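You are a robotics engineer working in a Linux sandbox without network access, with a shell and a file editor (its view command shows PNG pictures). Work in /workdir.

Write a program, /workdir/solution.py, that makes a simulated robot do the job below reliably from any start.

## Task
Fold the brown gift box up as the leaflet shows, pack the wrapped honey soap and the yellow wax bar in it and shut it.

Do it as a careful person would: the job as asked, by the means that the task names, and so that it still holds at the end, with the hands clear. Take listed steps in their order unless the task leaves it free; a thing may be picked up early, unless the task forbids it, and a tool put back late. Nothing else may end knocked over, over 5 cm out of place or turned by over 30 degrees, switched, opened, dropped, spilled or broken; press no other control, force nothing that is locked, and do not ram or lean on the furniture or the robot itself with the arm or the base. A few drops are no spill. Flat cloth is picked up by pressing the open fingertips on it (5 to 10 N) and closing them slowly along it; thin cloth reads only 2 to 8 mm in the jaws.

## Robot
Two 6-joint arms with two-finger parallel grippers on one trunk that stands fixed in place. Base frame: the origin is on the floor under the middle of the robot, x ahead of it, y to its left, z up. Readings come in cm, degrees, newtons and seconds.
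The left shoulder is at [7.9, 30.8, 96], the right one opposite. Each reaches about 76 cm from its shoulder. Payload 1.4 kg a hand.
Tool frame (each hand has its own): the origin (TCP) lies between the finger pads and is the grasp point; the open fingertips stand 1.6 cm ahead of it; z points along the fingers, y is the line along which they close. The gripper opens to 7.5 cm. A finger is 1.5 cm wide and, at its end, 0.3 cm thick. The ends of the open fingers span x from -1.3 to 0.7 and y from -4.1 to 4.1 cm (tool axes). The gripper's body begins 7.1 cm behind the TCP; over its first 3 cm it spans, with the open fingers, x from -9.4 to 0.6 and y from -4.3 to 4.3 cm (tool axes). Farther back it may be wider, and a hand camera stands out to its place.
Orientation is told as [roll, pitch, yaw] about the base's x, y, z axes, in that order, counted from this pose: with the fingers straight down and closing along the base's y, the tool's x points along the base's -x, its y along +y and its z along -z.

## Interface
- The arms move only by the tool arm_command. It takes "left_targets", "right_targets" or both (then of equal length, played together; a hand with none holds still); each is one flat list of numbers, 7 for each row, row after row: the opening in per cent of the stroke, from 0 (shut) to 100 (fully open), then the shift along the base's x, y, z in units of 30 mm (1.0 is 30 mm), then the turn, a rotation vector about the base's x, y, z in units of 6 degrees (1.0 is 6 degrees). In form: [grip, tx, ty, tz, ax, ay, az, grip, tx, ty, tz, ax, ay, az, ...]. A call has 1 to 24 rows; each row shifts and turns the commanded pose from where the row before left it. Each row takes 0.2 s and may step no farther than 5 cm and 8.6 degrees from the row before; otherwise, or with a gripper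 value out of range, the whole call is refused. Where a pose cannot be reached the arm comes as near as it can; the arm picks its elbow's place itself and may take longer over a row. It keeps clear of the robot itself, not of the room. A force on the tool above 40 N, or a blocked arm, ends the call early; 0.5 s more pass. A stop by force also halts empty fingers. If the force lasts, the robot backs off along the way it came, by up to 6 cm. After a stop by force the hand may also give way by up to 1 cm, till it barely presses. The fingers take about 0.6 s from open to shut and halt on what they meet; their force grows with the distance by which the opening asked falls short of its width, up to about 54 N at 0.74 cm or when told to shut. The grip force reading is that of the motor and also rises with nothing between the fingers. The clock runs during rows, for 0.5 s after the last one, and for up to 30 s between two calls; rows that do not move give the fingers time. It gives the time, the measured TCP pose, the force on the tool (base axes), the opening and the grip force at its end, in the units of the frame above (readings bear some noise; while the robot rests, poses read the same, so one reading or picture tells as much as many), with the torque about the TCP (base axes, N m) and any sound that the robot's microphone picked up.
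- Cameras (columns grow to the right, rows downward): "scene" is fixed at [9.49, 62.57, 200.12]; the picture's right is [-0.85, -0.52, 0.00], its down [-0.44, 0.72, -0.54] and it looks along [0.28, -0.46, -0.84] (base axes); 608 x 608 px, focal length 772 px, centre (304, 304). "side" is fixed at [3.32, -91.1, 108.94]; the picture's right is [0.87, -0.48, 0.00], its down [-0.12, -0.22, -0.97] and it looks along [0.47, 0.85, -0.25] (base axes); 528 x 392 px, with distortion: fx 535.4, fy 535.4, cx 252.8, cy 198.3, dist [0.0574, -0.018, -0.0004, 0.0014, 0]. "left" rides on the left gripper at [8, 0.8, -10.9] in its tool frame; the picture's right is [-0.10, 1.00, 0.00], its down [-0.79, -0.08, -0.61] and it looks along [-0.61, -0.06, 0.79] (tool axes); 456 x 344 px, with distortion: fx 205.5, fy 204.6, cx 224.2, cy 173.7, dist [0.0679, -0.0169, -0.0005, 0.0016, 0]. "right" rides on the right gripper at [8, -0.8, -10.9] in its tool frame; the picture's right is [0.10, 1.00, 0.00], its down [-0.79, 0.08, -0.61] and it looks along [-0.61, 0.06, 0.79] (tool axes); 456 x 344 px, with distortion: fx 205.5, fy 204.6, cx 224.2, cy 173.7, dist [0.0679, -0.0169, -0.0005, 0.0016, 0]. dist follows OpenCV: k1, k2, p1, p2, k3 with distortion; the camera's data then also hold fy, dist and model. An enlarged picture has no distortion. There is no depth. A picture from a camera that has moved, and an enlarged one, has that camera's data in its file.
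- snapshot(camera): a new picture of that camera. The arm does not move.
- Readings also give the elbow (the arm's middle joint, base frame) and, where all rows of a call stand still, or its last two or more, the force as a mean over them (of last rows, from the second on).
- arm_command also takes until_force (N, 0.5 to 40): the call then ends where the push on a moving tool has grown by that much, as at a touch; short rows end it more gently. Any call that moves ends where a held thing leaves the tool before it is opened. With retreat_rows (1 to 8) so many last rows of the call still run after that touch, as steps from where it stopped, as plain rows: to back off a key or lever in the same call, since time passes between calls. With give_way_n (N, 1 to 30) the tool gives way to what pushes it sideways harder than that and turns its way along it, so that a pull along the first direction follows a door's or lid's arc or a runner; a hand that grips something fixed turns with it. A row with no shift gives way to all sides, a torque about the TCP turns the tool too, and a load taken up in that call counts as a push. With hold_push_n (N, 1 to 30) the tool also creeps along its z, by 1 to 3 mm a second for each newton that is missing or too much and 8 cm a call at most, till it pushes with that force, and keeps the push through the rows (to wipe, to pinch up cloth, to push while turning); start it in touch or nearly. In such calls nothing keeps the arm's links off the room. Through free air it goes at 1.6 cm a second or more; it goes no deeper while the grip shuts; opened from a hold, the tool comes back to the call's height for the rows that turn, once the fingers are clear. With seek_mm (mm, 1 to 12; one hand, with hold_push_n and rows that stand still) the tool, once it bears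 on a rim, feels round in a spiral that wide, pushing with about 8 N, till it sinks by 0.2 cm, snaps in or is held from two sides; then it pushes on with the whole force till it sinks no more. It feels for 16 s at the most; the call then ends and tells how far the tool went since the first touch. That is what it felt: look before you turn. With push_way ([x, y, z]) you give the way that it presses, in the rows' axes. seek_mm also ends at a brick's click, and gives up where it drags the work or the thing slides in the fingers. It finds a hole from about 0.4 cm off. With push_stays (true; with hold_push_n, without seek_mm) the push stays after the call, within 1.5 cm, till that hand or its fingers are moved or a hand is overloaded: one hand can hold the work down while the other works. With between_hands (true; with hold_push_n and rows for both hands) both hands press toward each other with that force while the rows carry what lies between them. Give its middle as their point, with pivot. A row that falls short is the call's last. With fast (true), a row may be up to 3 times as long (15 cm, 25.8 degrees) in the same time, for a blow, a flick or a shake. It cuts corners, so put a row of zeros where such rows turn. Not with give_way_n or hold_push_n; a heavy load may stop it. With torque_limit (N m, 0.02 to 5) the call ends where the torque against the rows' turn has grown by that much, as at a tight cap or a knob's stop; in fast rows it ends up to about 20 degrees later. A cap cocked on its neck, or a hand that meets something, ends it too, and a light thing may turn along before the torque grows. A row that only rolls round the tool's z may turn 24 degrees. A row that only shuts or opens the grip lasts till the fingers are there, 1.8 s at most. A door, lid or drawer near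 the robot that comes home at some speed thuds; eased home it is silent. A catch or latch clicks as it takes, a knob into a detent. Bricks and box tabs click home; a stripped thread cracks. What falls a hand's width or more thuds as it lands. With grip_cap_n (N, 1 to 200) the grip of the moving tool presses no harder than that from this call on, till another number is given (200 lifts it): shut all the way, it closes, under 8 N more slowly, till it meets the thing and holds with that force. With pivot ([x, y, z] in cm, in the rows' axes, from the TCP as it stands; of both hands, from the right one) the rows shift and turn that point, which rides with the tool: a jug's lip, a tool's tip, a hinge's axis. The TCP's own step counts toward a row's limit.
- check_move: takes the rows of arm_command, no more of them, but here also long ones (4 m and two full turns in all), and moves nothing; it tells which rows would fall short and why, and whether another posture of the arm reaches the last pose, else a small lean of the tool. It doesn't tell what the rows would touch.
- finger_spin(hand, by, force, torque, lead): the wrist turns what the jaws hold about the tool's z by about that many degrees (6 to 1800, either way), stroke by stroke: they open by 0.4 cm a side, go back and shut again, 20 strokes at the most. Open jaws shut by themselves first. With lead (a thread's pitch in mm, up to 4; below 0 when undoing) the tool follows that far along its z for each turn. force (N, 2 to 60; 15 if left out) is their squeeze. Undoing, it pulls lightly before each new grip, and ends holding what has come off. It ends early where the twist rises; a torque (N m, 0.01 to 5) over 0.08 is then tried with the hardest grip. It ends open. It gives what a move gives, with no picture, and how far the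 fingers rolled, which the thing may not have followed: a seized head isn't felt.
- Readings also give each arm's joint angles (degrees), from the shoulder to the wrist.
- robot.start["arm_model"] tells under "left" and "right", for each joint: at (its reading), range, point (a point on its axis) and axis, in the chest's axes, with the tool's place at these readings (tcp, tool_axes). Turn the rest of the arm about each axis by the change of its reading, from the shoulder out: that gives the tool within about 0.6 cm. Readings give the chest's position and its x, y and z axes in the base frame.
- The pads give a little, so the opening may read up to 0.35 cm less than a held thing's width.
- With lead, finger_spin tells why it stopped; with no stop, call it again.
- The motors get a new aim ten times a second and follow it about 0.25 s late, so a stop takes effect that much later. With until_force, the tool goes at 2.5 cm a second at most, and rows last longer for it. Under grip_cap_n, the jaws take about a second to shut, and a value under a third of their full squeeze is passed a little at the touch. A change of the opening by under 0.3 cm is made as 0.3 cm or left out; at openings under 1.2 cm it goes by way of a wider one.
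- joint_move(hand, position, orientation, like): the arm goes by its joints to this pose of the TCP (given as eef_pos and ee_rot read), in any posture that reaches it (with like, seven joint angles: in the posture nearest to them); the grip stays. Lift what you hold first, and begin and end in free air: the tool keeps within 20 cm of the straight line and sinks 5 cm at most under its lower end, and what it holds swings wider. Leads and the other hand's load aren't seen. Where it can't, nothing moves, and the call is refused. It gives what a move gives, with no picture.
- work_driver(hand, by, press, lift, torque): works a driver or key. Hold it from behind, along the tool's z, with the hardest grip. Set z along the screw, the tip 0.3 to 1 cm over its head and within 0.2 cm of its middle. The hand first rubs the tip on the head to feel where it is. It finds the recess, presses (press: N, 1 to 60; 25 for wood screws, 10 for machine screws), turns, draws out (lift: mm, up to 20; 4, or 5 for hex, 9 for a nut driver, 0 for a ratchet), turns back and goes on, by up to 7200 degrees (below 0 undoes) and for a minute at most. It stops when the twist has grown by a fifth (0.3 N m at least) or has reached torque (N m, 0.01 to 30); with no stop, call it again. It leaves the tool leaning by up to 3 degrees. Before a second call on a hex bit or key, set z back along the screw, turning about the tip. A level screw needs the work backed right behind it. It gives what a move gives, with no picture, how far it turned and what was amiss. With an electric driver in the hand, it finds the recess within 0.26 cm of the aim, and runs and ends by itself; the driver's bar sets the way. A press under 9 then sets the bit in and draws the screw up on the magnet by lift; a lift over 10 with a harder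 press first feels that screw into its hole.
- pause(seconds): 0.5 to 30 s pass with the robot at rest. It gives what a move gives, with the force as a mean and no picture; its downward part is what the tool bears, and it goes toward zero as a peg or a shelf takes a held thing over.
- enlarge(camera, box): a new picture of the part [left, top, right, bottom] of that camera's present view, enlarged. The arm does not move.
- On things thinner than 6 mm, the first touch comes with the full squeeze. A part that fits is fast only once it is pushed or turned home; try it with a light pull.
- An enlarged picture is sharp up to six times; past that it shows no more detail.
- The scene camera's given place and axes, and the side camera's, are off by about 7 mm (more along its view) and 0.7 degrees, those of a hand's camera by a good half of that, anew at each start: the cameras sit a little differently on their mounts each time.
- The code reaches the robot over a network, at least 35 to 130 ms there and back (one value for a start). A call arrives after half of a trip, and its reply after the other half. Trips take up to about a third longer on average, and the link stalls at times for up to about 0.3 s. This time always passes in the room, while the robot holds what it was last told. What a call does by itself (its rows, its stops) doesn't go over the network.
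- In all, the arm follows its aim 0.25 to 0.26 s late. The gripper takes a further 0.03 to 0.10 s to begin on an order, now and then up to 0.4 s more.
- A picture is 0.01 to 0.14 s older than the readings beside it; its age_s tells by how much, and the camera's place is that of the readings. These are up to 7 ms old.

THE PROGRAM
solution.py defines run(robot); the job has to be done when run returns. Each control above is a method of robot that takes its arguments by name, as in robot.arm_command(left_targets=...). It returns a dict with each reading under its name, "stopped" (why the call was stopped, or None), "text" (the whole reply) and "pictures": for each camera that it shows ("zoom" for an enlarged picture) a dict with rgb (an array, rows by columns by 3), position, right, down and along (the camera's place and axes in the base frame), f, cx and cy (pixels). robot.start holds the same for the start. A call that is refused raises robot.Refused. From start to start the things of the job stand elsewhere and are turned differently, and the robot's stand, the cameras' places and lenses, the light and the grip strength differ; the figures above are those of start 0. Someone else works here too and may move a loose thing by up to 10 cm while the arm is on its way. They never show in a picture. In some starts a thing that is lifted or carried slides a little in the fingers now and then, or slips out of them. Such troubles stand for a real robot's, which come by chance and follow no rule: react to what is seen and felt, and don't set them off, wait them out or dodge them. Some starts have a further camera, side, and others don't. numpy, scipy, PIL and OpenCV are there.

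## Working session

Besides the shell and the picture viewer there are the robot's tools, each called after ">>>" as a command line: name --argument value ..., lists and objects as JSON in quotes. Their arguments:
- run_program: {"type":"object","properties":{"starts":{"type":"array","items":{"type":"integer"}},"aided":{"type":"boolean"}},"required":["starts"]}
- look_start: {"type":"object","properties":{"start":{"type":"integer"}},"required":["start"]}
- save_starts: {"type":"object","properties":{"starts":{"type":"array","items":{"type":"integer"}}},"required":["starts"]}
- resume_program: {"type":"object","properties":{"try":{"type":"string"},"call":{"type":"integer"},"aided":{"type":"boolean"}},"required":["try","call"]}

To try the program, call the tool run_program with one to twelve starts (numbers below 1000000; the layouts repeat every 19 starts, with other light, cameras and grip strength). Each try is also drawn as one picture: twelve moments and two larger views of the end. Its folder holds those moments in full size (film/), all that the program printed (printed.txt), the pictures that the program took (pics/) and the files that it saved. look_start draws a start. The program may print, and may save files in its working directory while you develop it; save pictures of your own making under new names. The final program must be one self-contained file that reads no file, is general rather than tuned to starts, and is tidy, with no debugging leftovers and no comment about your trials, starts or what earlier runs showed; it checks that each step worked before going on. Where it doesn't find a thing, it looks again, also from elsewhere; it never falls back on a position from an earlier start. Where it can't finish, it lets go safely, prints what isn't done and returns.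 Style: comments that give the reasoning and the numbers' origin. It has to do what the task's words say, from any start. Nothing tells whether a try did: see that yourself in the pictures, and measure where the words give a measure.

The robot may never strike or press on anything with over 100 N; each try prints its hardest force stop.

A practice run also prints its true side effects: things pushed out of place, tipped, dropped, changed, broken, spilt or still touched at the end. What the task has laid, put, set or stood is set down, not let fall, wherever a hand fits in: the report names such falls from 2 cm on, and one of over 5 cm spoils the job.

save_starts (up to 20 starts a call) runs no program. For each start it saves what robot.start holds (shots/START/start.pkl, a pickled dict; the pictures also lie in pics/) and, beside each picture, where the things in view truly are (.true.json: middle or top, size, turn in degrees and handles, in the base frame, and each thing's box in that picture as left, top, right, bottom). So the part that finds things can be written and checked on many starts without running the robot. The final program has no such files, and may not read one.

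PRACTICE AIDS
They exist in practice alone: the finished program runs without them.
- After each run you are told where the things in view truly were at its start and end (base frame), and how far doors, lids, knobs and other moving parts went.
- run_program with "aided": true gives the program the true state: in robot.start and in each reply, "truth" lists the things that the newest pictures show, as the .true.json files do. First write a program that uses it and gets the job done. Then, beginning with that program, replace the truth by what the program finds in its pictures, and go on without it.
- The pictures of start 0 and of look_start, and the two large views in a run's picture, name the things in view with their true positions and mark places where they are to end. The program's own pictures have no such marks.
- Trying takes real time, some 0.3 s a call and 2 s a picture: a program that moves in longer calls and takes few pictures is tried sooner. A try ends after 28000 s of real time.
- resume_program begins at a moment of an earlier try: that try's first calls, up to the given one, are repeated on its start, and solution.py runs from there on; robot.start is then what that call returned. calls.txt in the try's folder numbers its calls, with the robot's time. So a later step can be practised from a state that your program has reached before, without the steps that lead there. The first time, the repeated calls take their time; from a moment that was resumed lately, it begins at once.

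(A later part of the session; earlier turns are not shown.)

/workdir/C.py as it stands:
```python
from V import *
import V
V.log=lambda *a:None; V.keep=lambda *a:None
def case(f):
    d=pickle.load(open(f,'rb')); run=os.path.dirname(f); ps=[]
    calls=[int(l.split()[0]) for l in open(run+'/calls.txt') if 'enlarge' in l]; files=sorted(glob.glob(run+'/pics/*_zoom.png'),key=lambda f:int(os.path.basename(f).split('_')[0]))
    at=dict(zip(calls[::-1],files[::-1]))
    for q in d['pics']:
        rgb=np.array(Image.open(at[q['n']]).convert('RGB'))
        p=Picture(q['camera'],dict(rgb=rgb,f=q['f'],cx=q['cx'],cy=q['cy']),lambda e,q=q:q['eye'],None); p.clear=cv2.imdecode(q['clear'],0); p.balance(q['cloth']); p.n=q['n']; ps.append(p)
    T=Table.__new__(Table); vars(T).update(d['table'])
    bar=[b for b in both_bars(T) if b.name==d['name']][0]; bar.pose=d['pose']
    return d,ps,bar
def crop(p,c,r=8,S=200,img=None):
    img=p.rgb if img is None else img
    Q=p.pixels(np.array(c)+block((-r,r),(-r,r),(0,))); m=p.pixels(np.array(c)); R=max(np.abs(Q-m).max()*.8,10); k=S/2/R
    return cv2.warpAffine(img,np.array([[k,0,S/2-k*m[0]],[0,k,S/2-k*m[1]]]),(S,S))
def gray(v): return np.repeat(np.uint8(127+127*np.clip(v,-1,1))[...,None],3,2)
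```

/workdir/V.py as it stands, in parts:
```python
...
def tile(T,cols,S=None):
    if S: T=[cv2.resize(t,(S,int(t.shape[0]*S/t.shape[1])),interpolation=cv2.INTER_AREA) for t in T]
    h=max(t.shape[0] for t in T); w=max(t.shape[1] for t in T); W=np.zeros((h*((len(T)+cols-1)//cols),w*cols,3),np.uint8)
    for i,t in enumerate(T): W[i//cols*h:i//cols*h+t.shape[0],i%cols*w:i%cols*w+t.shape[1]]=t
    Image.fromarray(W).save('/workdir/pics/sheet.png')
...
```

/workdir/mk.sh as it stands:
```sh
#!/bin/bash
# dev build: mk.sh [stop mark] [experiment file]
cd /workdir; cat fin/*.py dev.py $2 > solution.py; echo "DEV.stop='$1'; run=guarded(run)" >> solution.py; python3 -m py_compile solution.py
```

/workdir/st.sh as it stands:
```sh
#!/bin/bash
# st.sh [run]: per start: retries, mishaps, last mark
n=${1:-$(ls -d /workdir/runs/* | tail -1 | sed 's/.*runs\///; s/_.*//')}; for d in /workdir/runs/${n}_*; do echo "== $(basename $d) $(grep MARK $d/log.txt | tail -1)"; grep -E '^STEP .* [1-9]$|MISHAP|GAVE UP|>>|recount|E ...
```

>>> resume_program --try "092_start315" --call 540 --aided true

```text
start 315: the program ran to its end; ended at 1242 s after 382 calls; force stops 0; side effects: none; picture: runs/094_start315/film.png
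truly, at the start (base frame, cm): brown gift box middle [48.9, 9.2, 74.1], turned 172.0 degrees; wrapped honey soap middle [34.1, 23.1, 75.0], turned -101.0 degrees; brown gift box inside top [48.8, 8.8, 74.3], turned 172.0 degrees; yellow wax bar middle [34.7, -20.4, 74.8], turned -13.0 degrees; brown gift box right front ear middle [38.7, 19.1, 74.1], turned to -0.0 degrees (shut 90.0, open 0.0); brown gift box right inner wall middle [29.6, 11.8, 74.1], turned to 0.0 degrees (shut 90.0, open 0.0); brown gift box right wall top middle [33.0, 11.4, 74.1], turned to 0.0 degrees (shut 90.0, open 0.0); brown gift box right outer wall middle [36.5, 10.9, 74.1], turned to -0.0 degrees (shut 90.0, open 0.0); brown gift box front wall middle [50.0, 17.7, 74.1], turned to 0.0 degrees (shut 90.0, open 0.0); brown gift box right back ear middle [36.5, 2.4, 74.1], turned to 0.0 degrees (shut 90.0, open 0.0); brown gift box back wall middle [47.7, 0.7, 74.1], turned to -0.0 degrees (shut 90.0, open 0.0); brown gift box left front ear middle [61.3, 16.0, 74.1], turned to -0.0 degrees (shut 90.0, open 0.0); brown gift box right lid wing middle [36.2, -6.2, 74.1], turned to 0.0 degrees (shut 90.0, open 0.0); brown gift box tuck flap middle [45.5, -15.5, 74.1], turned to -0.0 degrees (shut 90.0, open 0.0); brown gift box left outer wall middle [61.3, 7.6, 74.1], turned to -0.0 degrees (shut 90.0, open 0.0); brown gift box lid middle [46.6, -7.6, 74.1], turned to -0.0 degrees (shut 90.0, open 0.0)
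truly, at the end (base frame, cm): brown gift box middle [38.8, -0.2, 74.1], turned -90.0 degrees; wrapped honey soap middle [39.3, 2.3, 75.3], turned -179.0 degrees; yellow wax bar middle [39.3, -3.8, 75.1], turned 0.0 degrees; brown gift box left lid wing middle [44.3, 10.3, 85.7], turned to 0.1 degrees (shut 90.0, open 0.0); brown gift box right lid wing middle [44.3, -10.7, 85.7], turned to 1.0 degrees (shut 90.0, open 0.0); brown gift box left wall top middle [38.8, 8.8, 80.5], turned to 81.2 degrees (shut 90.0, open 0.0); brown gift box right wall top middle [38.9, -9.2, 80.5], turned to 83.3 degrees (shut 90.0, open 0.0); brown gift box left outer wall middle [38.8, 9.1, 77.3], turned to 89.6 degrees (shut 90.0, open 0.0); brown gift box left inner wall middle [38.8, 8.4, 77.5], turned to 98.1 degrees (shut 90.0, open 0.0); brown gift box right outer wall middle [38.9, -9.6, 77.3], turned to 89.6 degrees (shut 90.0, open 0.0); brown gift box right inner wall middle [38.9, -8.9, 77.4], turned to 96.0 degrees (shut 90.0, open 0.0); brown gift box tuck flap middle [43.7, -0.2, 93.6], turned to 16.6 degrees (shut 90.0, open 0.0); brown gift box lid middle [44.3, -0.2, 85.7], turned to -0.7 degrees (shut 90.0, open 0.0); brown gift box front wall middle [33.4, -0.2, 77.3], turned to 90.0 degrees (shut 90.0, open 0.0); brown gift box back wall middle [44.2, -0.2, 77.3], turned to 89.8 degrees (shut 90.0, open 0.0)
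truly, parts that move: brown gift box right front ear turns from 90 (shut) to 0 (open) degrees: -0 at the start, -0 to 89.5 on the way, 89.5 at the end; brown gift box right inner wall turns from 90 (shut) to 0 (open) degrees: 0 at the start, 0 to 96 on the way, 96 at the end; brown gift box right wall top turns from 90 (shut) to 0 (open) degrees: 0 at the start, 0 to 83.3 on the way, 83.3 at the end; brown gift box right outer wall turns from 90 (shut) to 0 (open) degrees: -0 at the start, -0 to 89.6 on the way, 89.6 at the end; brown gift box front wall turns from 90 (shut) to 0 (open) degrees: 0 at the start, 0 to 90.4 on the way, 90 at the end; brown gift box right back ear turns from 90 (shut) to 0 (open) degrees: 0 at the start, 0 to 89.5 on the way, 89.5 at the end; brown gift box back wall turns from 90 (shut) to 0 (open) degrees: -0 at the start, -0 to 89.8 on the way, 89.8 at the end; brown gift box left front ear turns from 90 (shut) to 0 (open) degrees: -0 at the start, -0 to 89.5 on the way, 89.5 at the end
```

```bash
cd /workdir && grep -v '^fit' runs/094*/log.txt | sed 's/ [RL]\(frea\|baea\|ou\|to\|in\)=[0-9]*//g' | cut -c1-150
```

```text
AWAY -7 0 0
PEEK away 563 31.7 -0.2 -90.0 0.0 front=90 back=89 tuck=18
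STEP put back 0
PEEK home 587 38.6 -0.6 -90.0 0.0 front=90 back=89 tuck=18
OK True
AWAY 0 9 20
PEEK away 611 38.8 8.4 -71.0 0.0 front=90 back=89 tuck=18
STEP put back 0
PEEK home 635 38.7 -0.4 -90.0 0.0 front=90 back=90 tuck=18
OK True
AWAY 0 -9 -20
PEEK away 659 38.5 -9.4 -110.0 0.0 front=90 back=90 tuck=17
STEP put back 0
PEEK home 683 38.7 -0.7 -91.0 0.0 front=90 back=90 tuck=17
OK True
AWAY -5 6 -25
PEEK away 707 33.5 5.8 -115.0 0.0 front=90 back=90 tuck=17
STEP put back 0
PEEK home 731 38.6 -0.7 -90.0 0.0 front=90 back=90 tuck=17
OK True
AWAY -5 -6 25
PEEK away 755 33.3 -6.6 -65.0 0.0 front=90 back=90 tuck=17
STEP put back 0
PEEK home 778 38.5 -0.6 -90.0 0.0 front=90 back=90 tuck=17
OK True
AWAY 5 0 30
PEEK away 802 43.4 -0.4 -60.0 0.0 front=90 back=90 tuck=17
STEP put back 0
PEEK home 826 38.6 -0.3 -90.0 0.0 front=90 back=90 tuck=17
OK True
AWAY 4 5 -35
PEEK away 850 42.6 4.6 -126.0 0.0 front=90 back=90 tuck=17
STEP put back 0
PEEK home 874 38.5 -0.8 -91.0 0.0 front=90 back=90 tuck=17
OK True
AWAY -2 3 40
PEEK away 898 36.7 2.5 -50.0 0.0 front=90 back=90 tuck=17
STEP put back 0
PEEK home 922 38.8 -0.2 -90.0 0.0 front=90 back=90 tuck=17
OK True
END calls 922 cpu 25
```

```bash
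cd /workdir && ./mk.sh && rm -rf old/fin_095 && cp -r fin old/fin_095
```

```text
(no output)
```

>>> run_program --starts '[302,314,318,320,321,322,323,324,325,326]' --aided true

```text
start 302: the program ran to its end; ended at 1277 s after 633 calls; force stops 0; side effects: none; picture: runs/095_start302/film.png
truly, at the start (base frame, cm): brown gift box middle [42.2, -5.4, 74.1], turned -156.0 degrees; wrapped honey soap middle [45.5, 31.0, 75.0], turned 53.0 degrees; brown gift box inside top [42.4, -5.7, 74.3], turned -156.0 degrees; yellow wax bar middle [37.3, -38.2, 74.8], turned -165.0 degrees; brown gift box front wall middle [38.7, 2.4, 74.1], turned to 0.0 degrees (shut 90.0, open 0.0); brown gift box right front ear middle [28.4, -2.4, 74.1], turned to -0.0 degrees (shut 90.0, open 0.0); brown gift box right wall top middle [27.7, -12.0, 74.1], turned to -0.0 degrees (shut 90.0, open 0.0); brown gift box right outer wall middle [30.8, -10.5, 74.1], turned to -0.0 degrees (shut 90.0, open 0.0); brown gift box right inner wall middle [24.5, -13.4, 74.1], turned to -0.0 degrees (shut 90.0, open 0.0); brown gift box right back ear middle [35.3, -17.7, 74.1], turned to 0.0 degrees (shut 90.0, open 0.0); brown gift box left front ear middle [49.1, 7.0, 74.1], turned to -0.0 degrees (shut 90.0, open 0.0); brown gift box right lid wing middle [39.6, -25.2, 74.1], turned to 0.0 degrees (shut 90.0, open 0.0); brown gift box back wall middle [45.8, -13.2, 74.1], turned to -0.0 degrees (shut 90.0, open 0.0); brown gift box left outer wall middle [53.6, -0.2, 74.1], turned to -0.0 degrees (shut 90.0, open 0.0); brown gift box lid middle [49.2, -20.8, 74.1], turned to -0.0 degrees (shut 90.0, open 0.0); brown gift box left wall top middle [56.8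, 1.2, 74.1], turned to 0.0 degrees (shut 90.0, open 0.0)
truly, at the end (base frame, cm): brown gift box middle [37.2, 0.7, 74.1], turned -90.0 degrees; wrapped honey soap middle [37.7, 3.3, 75.3], turned 0.0 degrees; brown gift box inside top [37.6, 0.7, 74.3], turned -90.0 degrees; yellow wax bar middle [37.9, -2.8, 75.1], turned -180.0 degrees; brown gift box left wall top middle [37.3, 9.7, 80.5], turned to 81.9 degrees (shut 90.0, open 0.0); brown gift box right wall top middle [37.2, -8.3, 80.5], turned to 82.1 degrees (shut 90.0, open 0.0); brown gift box left outer wall middle [37.3, 10.0, 77.3], turned to 89.6 degrees (shut 90.0, open 0.0); brown gift box left front ear middle [34.2, 9.7, 77.2], turned to 89.5 degrees (shut 90.0, open 0.0); brown gift box left inner wall middle [37.3, 9.3, 77.4], turned to 97.4 degrees (shut 90.0, open 0.0); brown gift box left back ear middle [40.2, 9.7, 77.1], turned to 89.5 degrees (shut 90.0, open 0.0); brown gift box left lid wing middle [37.4, 8.4, 78.0], turned to 103.2 degrees (shut 90.0, open 0.0); brown gift box right outer wall middle [37.2, -8.7, 77.3], turned to 89.6 degrees (shut 90.0, open 0.0); brown gift box right front ear middle [34.1, -8.3, 77.2], turned to 89.5 degrees (shut 90.0, open 0.0); brown gift box right inner wall middle [37.2, -7.9, 77.4], turned to 97.2 degrees (shut 90.0, open 0.0); brown gift box right back ear middle [40.1, -8.3, 77.1], turned to 89.5 degrees (shut 90.0, open 0.0); brown gift box right lid wing middle [37.3, -7.0, 78.0], turned to 103.1 degrees (shut 90.0, open 0.0)
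truly, parts that move: brown gift box front wall turns from 90 (shut) to 0 (open) degrees: 0 at the start, 0 to 138.8 on the way, 89.3 at the end; brown gift box right front ear turns from 90 (shut) to 0 (open) degrees: -0 at the start, -8 to 147.9 on the way, 89.5 at the end; brown gift box right wall top turns from 90 (shut) to 0 (open) degrees: -0 at the start, -0.1 to 99.1 on the way, 82.1 at the end; brown gift box right outer wall turns from 90 (shut) to 0 (open) degrees: -0 at the start, -0.6 to 90.4 on the way, 89.6 at the end; brown gift box right inner wall turns from 90 (shut) to 0 (open) degrees: -0 at the start, -0 to 111.7 on the way, 97.2 at the end; brown gift box right back ear turns from 90 (shut) to 0 (open) degrees: 0 at the start, -21.3 to 141.5 on the way, 89.5 at the end; brown gift box left front ear turns from 90 (shut) to 0 (open) degrees: -0 at the start, -8 to 147.4 on the way, 89.5 at the end; brown gift box right lid wing turns from 90 (shut) to 0 (open) degrees: 0 at the start, 0 to 172 on the way, 103.1 at the end
The box is folded, packed and shut.

start 314: the simulator could not run this start; take another

start 318: the simulator could not run this start; take another

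start 320: the simulator could not run this start; take another

start 321: the simulator could not run this start; take another

start 322: the program ran to its end; ended at 842 s after 674 calls; force stops 0; side effects: none; picture: runs/095_start322/film.png
truly, at the start (base frame, cm): brown gift box middle [31.5, 3.9, 74.1], turned -142.0 degrees; wrapped honey soap middle [26.1, 34.9, 75.0], turned -174.0 degrees; brown gift box inside top [31.7, 3.6, 74.3], turned -142.0 degrees; yellow wax bar middle [26.7, -25.9, 74.8], turned 35.0 degrees; brown gift box left front ear middle [35.4, 17.5, 74.1], turned to -0.0 degrees (shut 90.0, open 0.0); brown gift box left outer wall middle [41.4, 11.5, 74.1], turned to -0.0 degrees (shut 90.0, open 0.0); brown gift box left wall top middle [44.1, 13.6, 74.1], turned to 0.0 degrees (shut 90.0, open 0.0); brown gift box front wall middle [26.3, 10.6, 74.1], turned to 0.0 degrees (shut 90.0, open 0.0); brown gift box left inner wall middle [46.9, 15.7, 74.1], turned to 0.0 degrees (shut 90.0, open 0.0); brown gift box right back ear middle [27.6, -9.7, 74.1], turned to 0.0 degrees (shut 90.0, open 0.0); brown gift box right outer wall middle [21.6, -3.7, 74.1], turned to -0.0 degrees (shut 90.0, open 0.0); brown gift box right wall top middle [18.8, -5.9, 74.1], turned to 0.0 degrees (shut 90.0, open 0.0); brown gift box left back ear middle [45.6, 4.2, 74.1], turned to 0.0 degrees (shut 90.0, open 0.0); brown gift box right inner wall middle [16.1, -8.0, 74.1], turned to 0.0 degrees (shut 90.0, open 0.0); brown gift box right lid wing middle [33.5, -16.0, 74.1], turned to 0.0 degrees (shut 90.0, open 0.0); brown gift box back wall middle [36.7, -2.9, 74.1], turned to -0.0 degrees (shut 90.0, open 0.0)
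truly, at the end (base frame, cm): brown gift box middle [31.5, 3.9, 74.1], turned -142.0 degrees; wrapped honey soap middle [39.7, 38.3, 75.0], turned 179.0 degrees; brown gift box inside top [31.7, 3.6, 74.3], turned -142.0 degrees; yellow wax bar middle [26.7, -25.9, 74.8], turned 35.0 degrees; brown gift box left front ear middle [35.4, 17.5, 74.1], turned to -0.0 degrees (shut 90.0, open 0.0); brown gift box right lid wing middle [33.5, -16.0, 74.1], turned to 0.0 degrees (shut 90.0, open 0.0); brown gift box left inner wall middle [46.9, 15.7, 74.1], turned to 0.0 degrees (shut 90.0, open 0.0); brown gift box left wall top middle [44.1, 13.6, 74.1], turned to 0.0 degrees (shut 90.0, open 0.0); brown gift box tuck flap middle [46.7, -15.9, 74.1], turned to -0.0 degrees (shut 90.0, open 0.0); brown gift box left outer wall middle [41.4, 11.5, 74.1], turned to -0.0 degrees (shut 90.0, open 0.0); brown gift box front wall middle [26.3, 10.6, 74.1], turned to 0.0 degrees (shut 90.0, open 0.0); brown gift box right back ear middle [27.6, -9.7, 74.1], turned to 0.0 degrees (shut 90.0, open 0.0); brown gift box lid middle [41.8, -9.5, 74.1], turned to -0.0 degrees (shut 90.0, open 0.0); brown gift box left back ear middle [45.6, 4.2, 74.1], turned to 0.0 degrees (shut 90.0, open 0.0); brown gift box right inner wall middle [16.1, -8.0, 74.1], turned to 0.0 degrees (shut 90.0, open 0.0); brown gift box back wall middle [36.7, -2.9, 74.1], turned to -0.0 degrees (shut 90.0, open 0.0)
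truly, parts that move: brown gift box left front ear turns from 90 (shut) to 0 (open) degrees: -0 at the start, -0 to -0 on the way, -0 at the end; brown gift box left outer wall turns from 90 (shut) to 0 (open) degrees: -0 at the start, -0 to -0 on the way, -0 at the end; brown gift box left wall top turns from 90 (shut) to 0 (open) degrees: 0 at the start, 0 to 0 on the way, 0 at the end; brown gift box front wall turns from 90 (shut) to 0 (open) degrees: 0 at the start, 0 to 0 on the way, 0 at the end; brown gift box left inner wall turns from 90 (shut) to 0 (open) degrees: 0 at the start, 0 to 0 on the way, 0 at the end; brown gift box right back ear turns from 90 (shut) to 0 (open) degrees: 0 at the start, 0 to 0 on the way, 0 at the end; brown gift box right outer wall turns from 90 (shut) to 0 (open) degrees: -0 at the start, -0 to -0 on the way, -0 at the end; brown gift box right wall top turns from 90 (shut) to 0 (open) degrees: 0 at the start, 0 to 0 on the way, 0 at the end
Trying to lay the blank out: the wax bar could not be gripped.
Trying to lay the blank out: the wax bar could not be gripped.
Trying to lay the blank out: the wax bar could not be gripped.
Trying to lay the blank out: the wax bar could not be gripped.
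Trying to lay the blank out: the wax bar could not be gripped.
Trying to lay the blank out: the wax bar could not be gripped.
Trying to lay the blank out: the wax bar could not be gripped.
Not done: could not lay the blank out; the steps after that were left undone.

start 323: the program ran to its end; ended at 1354 s after 658 calls; force stops 0; side effects: none; picture: runs/095_start323/film.png
truly, at the start (base frame, cm): brown gift box middle [43.5, -10.7, 74.1], turned -52.0 degrees; wrapped honey soap middle [69.2, 17.1, 75.0], turned -170.0 degrees; brown gift box inside top [43.8, -10.4, 74.3], turned -52.0 degrees; yellow wax bar middle [55.1, -43.3, 74.8], turned -160.0 degrees; brown gift box left inner wall middle [31.7, 4.7, 74.1], turned to 0.0 degrees (shut 90.0, open 0.0); brown gift box right front ear middle [43.8, -24.8, 74.1], turned to -0.0 degrees (shut 90.0, open 0.0)
truly, at the end (base frame, cm): brown gift box middle [36.6, 0.7, 74.1], turned -90.0 degrees; wrapped honey soap middle [37.6, 3.2, 75.3], turned 178.0 degrees; brown gift box inside top [37.0, 0.7, 74.3], turned -90.0 degrees; yellow wax bar middle [37.0, -2.8, 75.1], turned 180.0 degrees; brown gift box left wall top middle [36.6, 9.7, 80.5], turned to 84.5 degrees (shut 90.0, open 0.0); brown gift box right wall top middle [36.5, -8.4, 80.5], turned to 83.5 degrees (shut 90.0, open 0.0); brown gift box left outer wall middle [36.6, 10.0, 77.3], turned to 89.6 degrees (shut 90.0, open 0.0); brown gift box left front ear middle [33.6, 9.7, 77.2], turned to 89.5 degrees (shut 90.0, open 0.0); brown gift box left inner wall middle [36.6, 9.3, 77.4], turned to 94.9 degrees (shut 90.0, open 0.0); brown gift box left back ear middle [39.6, 9.6, 77.1], turned to 89.5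 degrees (shut 90.0, open 0.0); brown gift box right outer wall middle [36.5, -8.7, 77.3], turned to 89.6 degrees (shut 90.0, open 0.0); brown gift box left lid wing middle [36.7, 8.5, 77.9], turned to 99.5 degrees (shut 90.0, open 0.0); brown gift box right front ear middle [33.4, -8.3, 77.2], turned to 89.5 degrees (shut 90.0, open 0.0); brown gift box right inner wall middle [36.5, -8.0, 77.4], turned to 95.8 degrees (shut 90.0, open 0.0); brown gift box right back ear middle [39.5, -8.4, 77.1], turned to 89.5 degrees (shut 90.0, open 0.0); brown gift box right lid wing middle [36.6, -7.1, 78.0], turned to 102.2 degrees (shut 90.0, open 0.0)
truly, parts that move: brown gift box left inner wall turns from 90 (shut) to 0 (open) degrees: 0 at the start, 0 to 100.4 on the way, 94.9 at the end; brown gift box right front ear turns from 90 (shut) to 0 (open) degrees: -0 at the start, -6 to 147.7 on the way, 89.5 at the end; brown gift box left lid wing turns from 90 (shut) to 0 (open) degrees: 0 at the start, 0 to 166 on the way, 99.5 at the end; brown gift box left back ear turns from 90 (shut) to 0 (open) degrees: 0 at the start, -25.5 to 141.3 on the way, 89.5 at the end; brown gift box left wall top turns from 90 (shut) to 0 (open) degrees: 0 at the start, -0.1 to 99.5 on the way, 84.5 at the end; brown gift box left outer wall turns from 90 (shut) to 0 (open) degrees: -0 at the start, -0.5 to 90.4 on the way, 89.6 at the end; brown gift box front wall turns from 90 (shut) to 0 (open) degrees: 0 at the start, 0 to 137.8 on the way, 89.3 at the end; brown gift box right wall top turns from 90 (shut) to 0 (open) degrees: 0 at the start, 0 to 98.9 on the way, 83.5 at the end
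The box is folded, packed and shut.

start 324: the simulator could not run this start; take another

start 325: the program ran to its end; ended at 1378 s after 672 calls; force stops 0; side effects: none; picture: runs/095_start325/film.png
truly, at the start (base frame, cm): brown gift box middle [37.4, -2.8, 74.1], turned -103.0 degrees; wrapped honey soap middle [39.5, 24.8, 75.0], turned -9.0 degrees; brown gift box inside top [37.8, -2.9, 74.3], turned -103.0 degrees; yellow wax bar middle [48.8, -34.9, 74.8], turned 13.0 degrees; brown gift box right front ear middle [26.7, -12.0, 74.1], turned to -0.0 degrees (shut 90.0, open 0.0); brown gift box right outer wall middle [34.7, -15.0, 74.1], turned to -0.0 degrees (shut 90.0, open 0.0); brown gift box right wall top middle [33.9, -18.4, 74.1], turned to 0.0 degrees (shut 90.0, open 0.0); brown gift box right inner wall middle [33.2, -21.7, 74.1], turned to 0.0 degrees (shut 90.0, open 0.0); brown gift box front wall middle [29.1, -0.9, 74.1], turned to 0.0 degrees (shut 90.0, open 0.0); brown gift box right back ear middle [43.1, -15.7, 74.1], turned to 0.0 degrees (shut 90.0, open 0.0); brown gift box left front ear middle [31.7, 10.2, 74.1], turned to -0.0 degrees (shut 90.0, open 0.0); brown gift box back wall middle [45.8, -4.7, 74.1], turned to -0.0 degrees (shut 90.0, open 0.0); brown gift box left outer wall middle [40.2, 9.4, 74.1], turned to -0.0 degrees (shut 90.0, open 0.0); brown gift box left wall top middle [40.9, 12.8, 74.1], turned to 0.0 degrees (shut 90.0, open 0.0); brown gift box right lid wing middle [51.7, -16.8, 74.1], turned to 0.0 degrees (shut 90.0, open 0.0); brown gift box left inner wall middle [41.7, 16.2, 74.1], turned to 0.0 degrees (shut 90.0, open 0.0)
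truly, at the end (base frame, cm): brown gift box middle [38.0, 0.0, 74.1], turned -92.0 degrees; wrapped honey soap middle [38.9, 2.6, 75.3], turned -2.0 degrees; brown gift box inside top [38.4, 0.0, 74.3], turned -92.0 degrees; yellow wax bar middle [38.7, -3.5, 75.1], turned -4.0 degrees; brown gift box left wall top middle [38.4, 9.0, 80.5], turned to 82.6 degrees (shut 90.0, open 0.0); brown gift box right wall top middle [37.7, -9.0, 80.5], turned to 82.3 degrees (shut 90.0, open 0.0); brown gift box left outer wall middle [38.4, 9.3, 77.3], turned to 89.6 degrees (shut 90.0, open 0.0); brown gift box left front ear middle [35.3, 9.1, 77.2], turned to 89.5 degrees (shut 90.0, open 0.0); brown gift box right outer wall middle [37.7, -9.4, 77.3], turned to 89.6 degrees (shut 90.0, open 0.0); brown gift box left inner wall middle [38.3, 8.6, 77.4], turned to 96.7 degrees (shut 90.0, open 0.0); brown gift box right front ear middle [34.6, -8.9, 77.2], turned to 89.5 degrees (shut 90.0, open 0.0); brown gift box right inner wall middle [37.7, -8.7, 77.4], turned to 97.0 degrees (shut 90.0, open 0.0); brown gift box left back ear middle [41.3, 8.9, 77.1], turned to 89.5 degrees (shut 90.0, open 0.0); brown gift box right back ear middle [40.6, -9.1, 77.1], turned to 89.5 degrees (shut 90.0, open 0.0); brown gift box left lid wing middle [38.4, 7.8, 77.9], turned to 99.7 degrees (shut 90.0, open 0.0); brown gift box right lid wing middle [37.8, -7.8, 77.9], turned to 99.9 degrees (shut 90.0, open 0.0)
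truly, parts that move: brown gift box right front ear turns from 90 (shut) to 0 (open) degrees: -0 at the start, -7.3 to 147.3 on the way, 89.5 at the end; brown gift box right outer wall turns from 90 (shut) to 0 (open) degrees: -0 at the start, -0 to 90.4 on the way, 89.6 at the end; brown gift box right wall top turns from 90 (shut) to 0 (open) degrees: 0 at the start, -0.3 to 98.7 on the way, 82.3 at the end; brown gift box right inner wall turns from 90 (shut) to 0 (open) degrees: 0 at the start, -0.2 to 111 on the way, 97 at the end; brown gift box front wall turns from 90 (shut) to 0 (open) degrees: 0 at the start, 0 to 138.4 on the way, 89.2 at the end; brown gift box right back ear turns from 90 (shut) to 0 (open) degrees: 0 at the start, -22.7 to 140.5 on the way, 89.5 at the end; brown gift box left front ear turns from 90 (shut) to 0 (open) degrees: -0 at the start, -7.3 to 145.5 on the way, 89.5 at the end; brown gift box back wall turns from 90 (shut) to 0 (open) degrees: -0 at the start, -0 to 144.6 on the way, 91.1 at the end
The box is folded, packed and shut.

start 326: the simulator could not run this start; take another
```

```bash
cd /workdir; df -h . /tmp | cat; free -g; du -sh runs; ls -d runs/095*; ./st.sh 095; grep -v '^fit' runs/095_start322/log.txt | head -70 | cut -c1-170
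```

```text
Filesystem      Size  Used Avail Use% Mounted on
/dev/vda        252G  8.6G   73G  11% /
/dev/vda        252G  8.6G   73G  11% /
               total        used        free      shared  buff/cache   available
Mem:               3           0           3           0           0           3
Swap:              0           0           0
6.9G	runs
runs/095_start302
runs/095_start314
runs/095_start318
runs/095_start320
runs/095_start321
runs/095_start322
runs/095_start323
runs/095_start324
runs/095_start325
runs/095_start326
== 095_start302 MARK shut call 633 t 1276.10 cpu 128
  >> 408 stopped in row 1 (left hand): the held thing left the tool; the commanded pose is now the measured one
recount left -0.1 -0.0 0.2
recount right -0.0 0.2 0.2
STEP pack the soap and the wax bar 1
PEEK end 633 37.2 0.7 -90.0 0.0 Rwi=103 Lwi=103
== 095_start314 
== 095_start318 
== 095_start320 
== 095_start321 
== 095_start322 
MISHAP 117 the wax bar could not be gripped
STEP lay the blank out 1
MISHAP 208 the wax bar could not be gripped
STEP lay the blank out 2
MISHAP 299 the wax bar could not be gripped
STEP lay the blank out 3
MISHAP 390 the wax bar could not be gripped
STEP lay the blank out 4
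MISHAP 481 the wax bar could not be gripped
STEP lay the blank out 5
MISHAP 572 the wax bar could not be gripped
STEP lay the blank out 6
MISHAP 663 the wax bar could not be gripped
GAVE UP lay the blank out
== 095_start323 MARK shut call 658 t 1352.60 cpu 128
  >> 298 left hand out of reach, approached as far as the arm can: row 18 (row 18: the arm would meet the robot's body; short by 0.9 cm and 0.0 degrees)
recount left -0.1 0.2 0.1
recount right -0.0 -0.2 0.2
STEP pack the soap and the wax bar 1
PEEK end 658 36.6 0.7 -90.0 0.0 Rwi=102 Lwi=100
== 095_start324 
== 095_start325 MARK shut call 672 t 1376.80 cpu 159
STEP pack the soap and the wax bar 1
PEEK end 672 38.0 0.0 -92.0 0.0 Rwi=100 Lwi=100
== 095_start326 
STEP lay the blank out 0
tips left -2.2 0.2 0.2 -0.5 3.44
tips right -0.8 -0.8 1.4 0.1 3.46
bar28 c51 soap lrl q0.99 at 26.6 35.8 1.0 6 (err 0.4 0.9 0.0 0)
bar30 c51 wax  sss q0.99 at 27.2 -26.0 0.8 37 (err 0.5 -0.1 0.0 2)
places 33.0 0.0 175.00 38.0 0.0
bar32 c55 soap l q1.00 at 26.7 35.7 1.0 6 (err 0.6 0.8 0.0 0)
bar34 c62 soap l q0.02 at 27.2 31.8 1.0 7 (err 1.4 4.4 0.0 1)
bar35 c62 soap l q0.96 at 26.2 28.1 1.0 7 (err 0.4 0.7 0.0 1)
bar37 c66 soap l q1.00 at 26.4 27.9 1.0 7 (err 0.6 0.5 0.0 1)
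bar39 c83 soap l q1.00 at 40.0 39.1 1.0 0 (err 0.3 0.8 0.0 1)
bar41 c88 wax  r q0.27 at 27.2 -25.8 0.8 37 (err 0.5 0.1 0.0 2)
bar42 c88 wax  r q0.00 at 16.1 -35.9 0.8 -47 (err -10.6 -10.0 0.0 -82)
bar43 c88 wax  r q0.00 at 42.0 -25.4 0.8 17 (err 15.3 0.5 0.0 -18)
bar44 c88 wax  r q0.00 at 23.1 -43.9 0.8 -47 (err -3.6 -18.0 0.0 -82)
bar45 c88 wax  r q0.00 at 31.0 -11.1 0.8 59 (err 4.3 14.8 0.0 24)
bar47 c91 wax  s q0.96 at 27.0 -26.1 0.8 38 (err 0.3 -0.2 0.0 3)
bar49 c96 wax  r q0.18 at 27.1 -25.9 0.8 37 (err 0.4 -0.0 0.0 2)
bar50 c96 wax  r q0.00 at 23.1 -43.9 0.8 -47 (err -3.6 -18.0 0.0 -82)
bar51 c96 wax  r q0.00 at 40.9 -24.8 0.8 26 (err 14.2 1.1 0.0 -9)
bar52 c96 wax  r q0.00 at 42.0 -25.9 0.8 6 (err 15.3 0.0 0.0 -29)
bar54 c99 wax  s q0.94 at 27.0 -26.1 0.8 37 (err 0.3 -0.2 0.0 2)
bar56 c104 wax  r q0.18 at 27.1 -26.0 0.8 35 (err 0.4 -0.1 0.0 0)
bar57 c104 wax  r q0.00 at 42.4 -26.2 0.8 -1 (err 15.7 -0.4 0.0 -36)
bar58 c104 wax  r q0.00 at 16.1 -35.9 0.8 -47 (err -10.6 -10.0 0.0 -82)
bar59 c104 wax  r q0.00 at 30.1 -10.7 0.8 79 (err 3.4 15.2 0.0 44)
bar61 c107 wax  s q0.95 at 27.0 -26.1 0.8 37 (err 0.3 -0.2 0.0 2)
bar63 c112 wax  r q0.18 at 27.0 -26.0 0.8 37 (err 0.3 -0.1 0.0 2)
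bar64 c112 wax  r q0.00 at 42.4 -26.4 0.8 -3 (err 15.7 -0.6 0.0 -38)
bar65 c112 wax  r q0.00 at 24.1 -44.9 0.8 -47 (err -2.6 -19.0 0.0 -82)
bar66 c112 wax  r q0.00 at 21.1 -41.9 0.8 -47 (err -5.6 -16.0 0.0 -82)
bar68 c115 wax  s q0.95 at 27.1 -26.1 0.8 36 (err 0.4 -0.2 0.0 1)
MISHAP 117 the wax bar could not be gripped
PEEK mishap 120 31.5 3.9 -142.0 0.0 
STEP lay the blank out 1
tips left -0.9 -0.0 0.3 -0.2 1.44
tips right -0.5 -0.4 1.0 0.1 2.22
bar95 c175 soap lrr q0.99 at 40.1 39.2 1.0 -1 (err 0.4 1.0 0.0 -0)
bar97 c175 wax  rrl q0.54 at 16.0 -8.0 0.8 134 (err -10.7 17.9 0.0 -81)
bar98 c175 wax  sss q0.99 at 27.2 -26.0 0.8 37 (err 0.5 -0.1 0.0 2)
places 33.0 0.0 175.00 38.0 0.0
bar100 c179 wax  r q0.27 at 27.3 -25.8 0.8 37 (err 0.6 0.1 0.0 2)
bar101 c179 wax  r q0.00 at 16.1 -35.9 0.8 -47 (err -10.6 -10.0 0.0 -82)
bar102 c179 wax  r q0.00 at 42.4 -24.6 0.8 28 (err 15.7 1.3 0.0 -7)
bar103 c179 wax  r q0.00 at 30.3 -10.4 0.8 77 (err 3.6 15.5 0.0 42)
bar105 c182 wax  s q0.97 at 27.0 -26.1 0.8 38 (err 0.3 -0.2 0.0 3)
bar107 c187 wax  r q0.23 at 26.9 -26.0 0.8 37 (err 0.2 -0.1 0.0 2)
bar108 c187 wax  r q0.00 at 42.5 -26.1 0.8 1 (err 15.8 -0.2 0.0 -34)
bar109 c187 wax  r q0.00 at 23.1 -43.9 0.8 -47 (err -3.6 -18.0 0.0 -82)
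bar111 c190 wax  s q0.95 at 27.0 -26.1 0.8 37 (err 0.3 -0.2 0.0 2)
bar113 c195 wax  r q0.22 at 27.0 -26.0 0.8 37 (err 0.3 -0.1 0.0 2)
bar114 c195 wax  r q0.00 at 42.4 -26.5 0.8 5 (err 15.7 -0.6 0.0 -30)
bar115 c195 wax  r q0.00 at 29.8 -10.8 0.8 73 (err 3.1 15.1 0.0 38)
bar116 c195 wax  r q0.00 at 23.1 -44.9 0.8 -47 (err -3.6 -19.0 0.0 -82)
bar118 c198 wax  s q0.95 at 27.0 -26.1 0.8 37 (err 0.3 -0.2 0.0 2)
bar120 c203 wax  r q0.29 at 26.8 -25.8 0.8 36 (err 0.1 0.1 0.0 1)
bar121 c203 wax  r q0.00 at 41.5 -24.9 0.8 25 (err 14.8 1.0 0.0 -10)
bar122 c203 wax  r q0.00 at 29.4 -10.8 0.8 82 (err 2.7 15.1 0.0 47)
bar124 c206 wax  s q0.96 at 27.0 -26.1 0.8 37 (err 0.3 -0.2 0.0 2)
MISHAP 208 the wax bar could not be gripped
PEEK mishap 211 31.5 3.9 -142.0 0.0 
STEP lay the blank out 2
tips left -0.7 -0.1 0.4 -0.2 1.02
tips right -0.5 -0.3 1.1 0.1 2.71
bar151 c266 soap lrr q0.99 at 40.1 39.2 1.0 -2 (err 0.4 1.0 0.0 -1)
bar153 c266 wax  sss q0.99 at 27.2 -26.0 0.8 37 (err 0.5 -0.1 0.0 2)
places 33.0 0.0 175.00 38.0 0.0
bar155 c270 wax  r q0.35 at 27.3 -25.7 0.8 37 (err 0.6 0.2 0.0 2)
bar156 c270 wax  r q0.24 at 30.3 -22.7 0.8 36 (err 3.6 3.2 0.0 1)
bar157 c270 wax  r q0.00 at 42.0 -25.5 0.8 12 (err 15.3 0.4 0.0 -23)
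```

```bash
cd /workdir && sed -n 95,224p fin/45_table.py; cat d6.py; ls runs/095_start314 runs/095_start320; cat runs/095_start314/printed.txt | head
```

```text
    def inside(self, points):
        return self.read(self.edge, points)

    def room(self, points):
        return self.read(self.free, points)


class Bar:
    """A cuboid with its length along the x of its pose. Its looks are parts of it: a length
    and that part's colour."""

    # Lines of sight are laid through these points around it, one to each 0.2 square cm.
    PATCH = block(*[np.arange(-8, 8.1, 0.45)] * 2, (0,)) @ rot(Z, 20)
    PATCH = PATCH[norm(PATCH) < 8]

    def __init__(self, name, size, looks, table):
        self.name, self.size, self.looks, self.table = name, np.array(size), looks, table
        self.pose = None

    def lying(self, x, y, yaw, on=0):
        return shifted(on_table(x, y, yaw), (on + self.size[2] / 2) * Z)

    def distance(self, points):
        """Of points from the bar's footprint."""
        return norm(np.maximum(np.abs(apply(inverse(self.pose), points)) - self.size / 2, 0)[..., :2])

    def sights(self, pictures, frames, spot, colour):
        """Lines of sight around a spot: their origins and directions, how far they run till
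        they meet the card, how like the colour they look, and how much they count."""
        rows = []
        for picture in pictures:
            eye, points = picture.eye[:3, 3], spot + self.PATCH
            rays = unit(points - eye)
            depth = first_hit(frames, eye, rays)
            keep = picture.sample(picture.clear, points) > 0.99
            # The soap doesn't stand out from the leaflet, and only its band does from the card.
            if colour is not wax_like:
                keep &= self.table.room(eye + rays * (TABLE - eye[2]) / rays[:, 2:]) > 0
            if colour is soap_like:
                keep &= np.isinf(depth)
            # Flat views count less, as do those with fewer than 6 pixels to a cm.
            weight = rays[:, 2] ** 2 * min(picture.f / norm(spot - eye) / 6, 1)
            rows.append(np.c_[np.tile(eye, (len(rays), 1)), rays, depth,
                              picture.sample(colour(picture), points), weight][keep])
        return np.concatenate(rows).astype(np.float32)

    def cover(self, places, sights, length, grow=0):
        """[place, sight]: does the line meet that length of the bar before it meets the card?
        The sides count half, for they may lie in deep shade."""
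        half, faces = self.size / 2 + grow, []
        for i in range(3):
            axis = places[:, :3, i].astype(np.float32)
            slope = axis @ sights[:, 3:6].T + 1e-9
            middle = ((axis * places[:, :3, 3]).sum(axis=1, keepdims=True) - axis @ sights[:, :3].T) / slope
            span = half[i] / np.abs(slope)
            faces.append((middle - span, middle + span, middle, slope))
        enter, leave, middle, slope = zip(*faces)
        met = np.max(enter, axis=0)
        inside = np.minimum(np.minimum(np.min(leave, axis=0), sights[:, 6]) - met,
                            length / 2 + grow - np.abs((met - middle[0]) * slope[0]) + 9 * (length == self.size[0]))
        return np.clip(inside / 0.5 + 0.5, 0, 1) * np.where(met == enter[2], 1, 0.5)

    def fit(self, pictures, frames, guess, known):
        """The pose near a guess in which the bar's outline takes in most of its colours, and how
        well it parts them from the rest (0 to 1). A known pose is kept unless they speak against it."""
        views = [(length, self.sights(pictures, frames, guess[:3, 3], colour)) for length, colour in self.looks]
        offset, turns = ZERO, (0,) if known else (0, 45, 90, 135)
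        for step, sparse in ((1, 5), (0.6, 3), (0.25, 1), (0.1, 1)):
            # A turn of 12 degrees moves the bar's end by about 1 cm.
            grid = block(*[step * np.arange(-2, 3)] * 3) * (1, 1, 12)
            offsets = offset + np.concatenate([grid + deg * Z for deg in turns])
            trials = np.array([guess @ pose(rot(Z, deg), (x, y, 0)) for x, y, deg in offsets])
            scores = sum(self.cover(trials, sights[::sparse], length) @ sights[::sparse, 7:].prod(axis=1)
                         for length, sights in views)
            best = np.argmax(sparse * scores - known * offsets ** 2 @ (1, 4, 0.05))
            place, offset, turns = trials[best], offsets[best], (0,)
        qualities = []
        for length, sights in views:
            core, skin, around = (self.cover(place[None], sights, length, grow)[0] for grow in (-0.2, 0.3, 1))
            core, rim = core * sights[:, 8], (around > 0.4) * (skin == 0) * sights[:, 8]
            # A look counts if a fair part of it is seen, and of what lies around it.
            if min(core.sum(), rim.sum()) > 0.3 * length * self.size[1]:
                qualities.append((core / core.sum() - rim / rim.sum()) @ (sights[:, 7] > 0))
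            elif length == self.looks[-1][0]:
                return place, 0
        return place, min(qualities)

    def guesses(self, pictures, frames, within):
        """Where the bar was; then spots where its colours stand out from their surroundings."""
        if self.pose is not None:
            yield self.pose
        mark, ring = 0, disc(7.5) - disc(6)
        for _, colour in self.looks:
            chart = from_above(pictures, colour, self.size[2] / 2, frames if colour is soap_like else None)
            mark = (mark + cv2.filter2D(chart, -1, disc(1.5) / disc(1.5).sum())
                    - 2 * cv2.filter2D(np.maximum(chart, 0), -1, ring / ring.sum()))
        mark[(self.table.edge < 4) | (self.table.free < 2) | (GRID[..., 0] > 80)] = -9
        if self.pose is not None:
            mark[norm(GRID - self.pose[:3, 3]) > within] = -9
        for _ in range(5):
            spot = GRID[np.unravel_index(mark.argmax(), mark.shape)]
            mark[norm(GRID - spot) < 4] = -9
            yield self.lying(*spot[:2], 0, CARD * np.isfinite(first_hit(frames[:1], spot + Z, -Z[None]))[0])

    def find(self, pictures, shape, within=200):
        """Look for the bar lying within so many cm of where it was; tell whether it is there."""
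        dev_find(self, pictures, shape, within)  #DEV
        frames, best, needed = panel_frames(shape), None, 0.6
        for guess in self.guesses(pictures, frames, within):
            # The three pictures that show the spot best: unhidden, and large.
            spot, known = guess[:3, 3], guess is self.pose
            shown = {p: p.sample(p.clear, spot + block((-3, 0, 3), (-3, 0, 3), (0,))).mean() for p in pictures}
            near = sorted((p for p in pictures if shown[p] > 0.3),
                          key=lambda p: (shown[p] < 0.7, norm(p.eye[:3, 3] - spot) / p.f))[:3]
            if near and needed < 0.8:
                fitted, quality = self.fit(near, frames, guess, known)
                dev_bar(self, near, fitted, quality)  #DEV
                if quality + 0.1 * known > needed:
                    best, needed = fitted, quality + 0.1 * known
        if best is not None:
            self.pose = best
        return best is not None


def both_bars(table):
    return [Bar("soap", (7.8, 5.1, 2.1), ((7.8, soap_like), (3.7, band_like)), table),
            Bar("wax bar", (8.6, 3.6, 1.7), ((8.6, wax_like),), table)]


from C import *
import sys
T=[]
E=np.r_[block(np.linspace(-1,1,15),(-1,1),(-1,1)),block((-1,1),np.linspace(-1,1,9),(-1,1))]
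for f in sys.argv[1:]:
    d,ps,bar=case('runs/%s.pkl'%f); c=np.r_[d['t'][:2],75]; C=[]
    V.dev_bar=lambda b,p,M,q:C.append((q,p,M)); V.dev_find=lambda *a:None
    bar.find(ps,d['shape'],d['within']); q,near,M=max(C,key=lambda c:c[0]); print(f,[('%.2f'%c[0],(c[2][:2,3]-d['t'][:2]).round(1)) for c in C])
    for k in range(3):
        if k>=len(near): T+=[np.zeros((230,230,3),np.uint8)]*2; continue
        p=near[k]; L,col=bar.looks[-1]
        for im in (p.rgb,gray(col(p)*p.clear)):
            Q=p.pixels(c+block((-8,8),(-8,8),(0,))); m=p.pixels(c); R=max(np.abs(Q-m).max()*.8,10); s=115/R
            im=cv2.warpAffine(im,np.array([[s,0,115-s*m[0]],[0,s,115-s*m[1]]]),(230,230))
            for x in (p.pixels(apply(M,E*np.r_[L,bar.size[1:]]/2))-m)*s+115: cv2.circle(im,(int(x[0]),int(x[1])),1,(255,0,0),-1)
            T.append(im)
tile(T,6)
runs/095_start314:
bar027.jpg
bar029.jpg
bar031.jpg
bar033.jpg
bar035.jpg
bar037.jpg
find026.pkl
find028.pkl
find030.pkl
find032.pkl
find034.pkl
find036.pkl
fit001.jpg
fit038.jpg
fit039.jpg
fit040.jpg
log.txt
pics
printed.txt
solution.py

runs/095_start320:
bar027.jpg
bar029.jpg
bar031.jpg
bar033.jpg
bar035.jpg
bar037.jpg
find026.pkl
find028.pkl
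find030.pkl
find032.pkl
find034.pkl
find036.pkl
fit001.jpg
fit002.jpg
fit038.jpg
fit039.jpg
fit040.jpg
fit041.jpg
log.txt
pics
printed.txt
solution.py
```

```bash
cd /workdir && python3 -c "
from C import *
d,ps,bar=case('runs/095_start322/find040.pkl'); p=ps[0]
print(p.camera,p.rgb.shape)
tile([p.rgb,gray(bar.looks(p)) if hasattr(bar,'looks') else p.rgb,gray(p.clear*2.-1)],3)
"; ls runs/095_start322/find0[34]*
```

```text
right (347, 456, 3)
runs/095_start322/find031.pkl
runs/095_start322/find033.pkl
runs/095_start322/find036.pkl
runs/095_start322/find038.pkl
runs/095_start322/find040.pkl
runs/095_start322/find046.pkl
runs/095_start322/find048.pklTraceback (most recent call last):
  File "<string>", line 5, in <module>
    tile([p.rgb,gray(bar.looks(p)) if hasattr(bar,'looks') else p.rgb,gray(p.clear*2.-1)],3)
                     ~~~~~~~~~^^^
TypeError: 'tuple' object is not callable
```

```bash
cd /workdir && for s in 314 318 320 321 324 326; do echo $s $(tail -1 runs/095_start$s/log.txt | cut -c1-100) $(stat -c %y runs/095_start$s/solution.py | cut -c12-19) $(stat -c %y runs/095_start$s/log.txt | cut -c12-19); done;  for s in 302 322 323 325; do echo $s $(stat -c %y runs/095_start$s/solution.py | cut -c12-19) $(stat -c %y runs/095_start$s/log.txt | cut -c12-19); done; sed -n 1,62p fin/45_table.py; python3 d6.py 095_start322/find040 095_start322/find048
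```

```text
314 tips left -0.8 -0.2 0.7 -0.2 1.76 03:18:18 03:20:31
318 tips left -0.8 0.1 0.4 -0.5 1.73 03:18:19 03:20:30
320 tips left -1.0 -0.4 0.7 -0.0 2.65 03:18:03 03:20:29
321 tips left -1.1 -0.4 0.2 -0.3 1.90 03:18:37 03:20:32
324 tips left -0.6 0.1 0.3 -0.2 0.74 03:18:03 03:20:25
326 tips right -0.4 0.1 0.9 -0.5 1.80 03:18:03 03:20:41
302 03:18:35 03:52:37
322 03:18:03 03:44:31
323 03:18:17 03:53:07
325 03:18:19 03:53:45
# ======================================================================================
# The table and the two bars.
# ======================================================================================

GRID_X, GRID_Y = np.arange(6, 90), np.arange(-66, 67)
GRID = block(GRID_X, GRID_Y, (TABLE,)).reshape(len(GRID_X), len(GRID_Y), 3)


def disc(radius):
    span = np.arange(-8, 9)
    return (np.hypot(span[:, None], span) <= radius).astype(np.float32)


def cloth_like(picture):
    """Sunlight makes the cloth a little warmer; the lawn beside the table is greener."""
    return ramp((0.11, 0.2), np.abs(picture.tint - (0.03, 0.04)), 0.02).min(axis=2)


def yellow(picture):
    """Against the cloth, log G/B is 0.1 for card, 0.2 for the soap, 0.5 to 1 for the wax.
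    In the box's shade, lit by the card around it, card reads up to 0.5 and the wax near 1."""
    shade = np.clip(4.9 - picture.light, 0, 1.6)
    return ramp(picture.tint[..., 1] - picture.tint[..., 0], 0.33 + 0.22 * shade, 0.08)


def wax_like(picture):
    return np.maximum(yellow(picture), np.minimum(picture.cream, 0.5))


def soap_like(picture):
    """Anything redder than sunlit cloth, but for the wax; the card looks like this too."""
    return np.minimum(ramp(picture.tint[..., 0], 0.135, 0.05), -yellow(picture))


def band_like(picture):
    """The soap's white paper band: redder than cloth, less yellow than card, not dark."""
    return np.minimum.reduce([soap_like(picture), ramp(picture.light, 4.3, 0.2), -picture.cream,
                              ramp(picture.tint[..., 0] - picture.tint[..., 1], -0.05, 0.04)])


def from_above(pictures, colour, height=0, frames=None):
    """What the pictures show at each cell of the grid, steep views counting most. Left out is
    what the robot hides and, if its frames are given, what lies in line with the card."""
    points, total, weights = (GRID + height * Z).reshape(-1, 3), 0, 1e-4
    for picture in pictures:
        eye = picture.eye[:3, 3]
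        seen = picture.sample(picture.clear, points) > 0.99
        if frames is not None:
            seen[seen] = np.isinf(first_hit(frames, eye, points[seen] - eye))
        weight = seen * unit(points - eye)[:, 2] ** 4
        total, weights = total + weight * picture.sample(colour(picture), points), weights + weight
    return (total / weights).reshape(GRID.shape[:2]).astype(np.float32)


def large_patches(cells):
    """The connected parts of a map that are wider and larger than a bar and its shadow."""
    solid = cv2.morphologyEx(cells.astype(np.uint8), cv2.MORPH_OPEN, np.ones((7, 7)))
    count, labels = cv2.connectedComponents(solid)
    return np.isin(labels, [i for i in range(1, count) if np.sum(labels == i) > 200])


def grown(cells, radius):
095_start322/find040 [('0.27', array([0.5, 0.1])), ('0.00', array([-10.6, -10. ])), ('0.00', array([15.3,  0.5])), ('0.00', array([ -3.6, -18. ])), ('0.00', array([ 4.3, 14.8]))]
095_start322/find048 [('0.18', array([ 0.4, -0. ])), ('0.00', array([ -3.6, -18. ])), ('0.00', array([14.2,  1.1])), ('0.00', array([15.3,  0. ]))]
```

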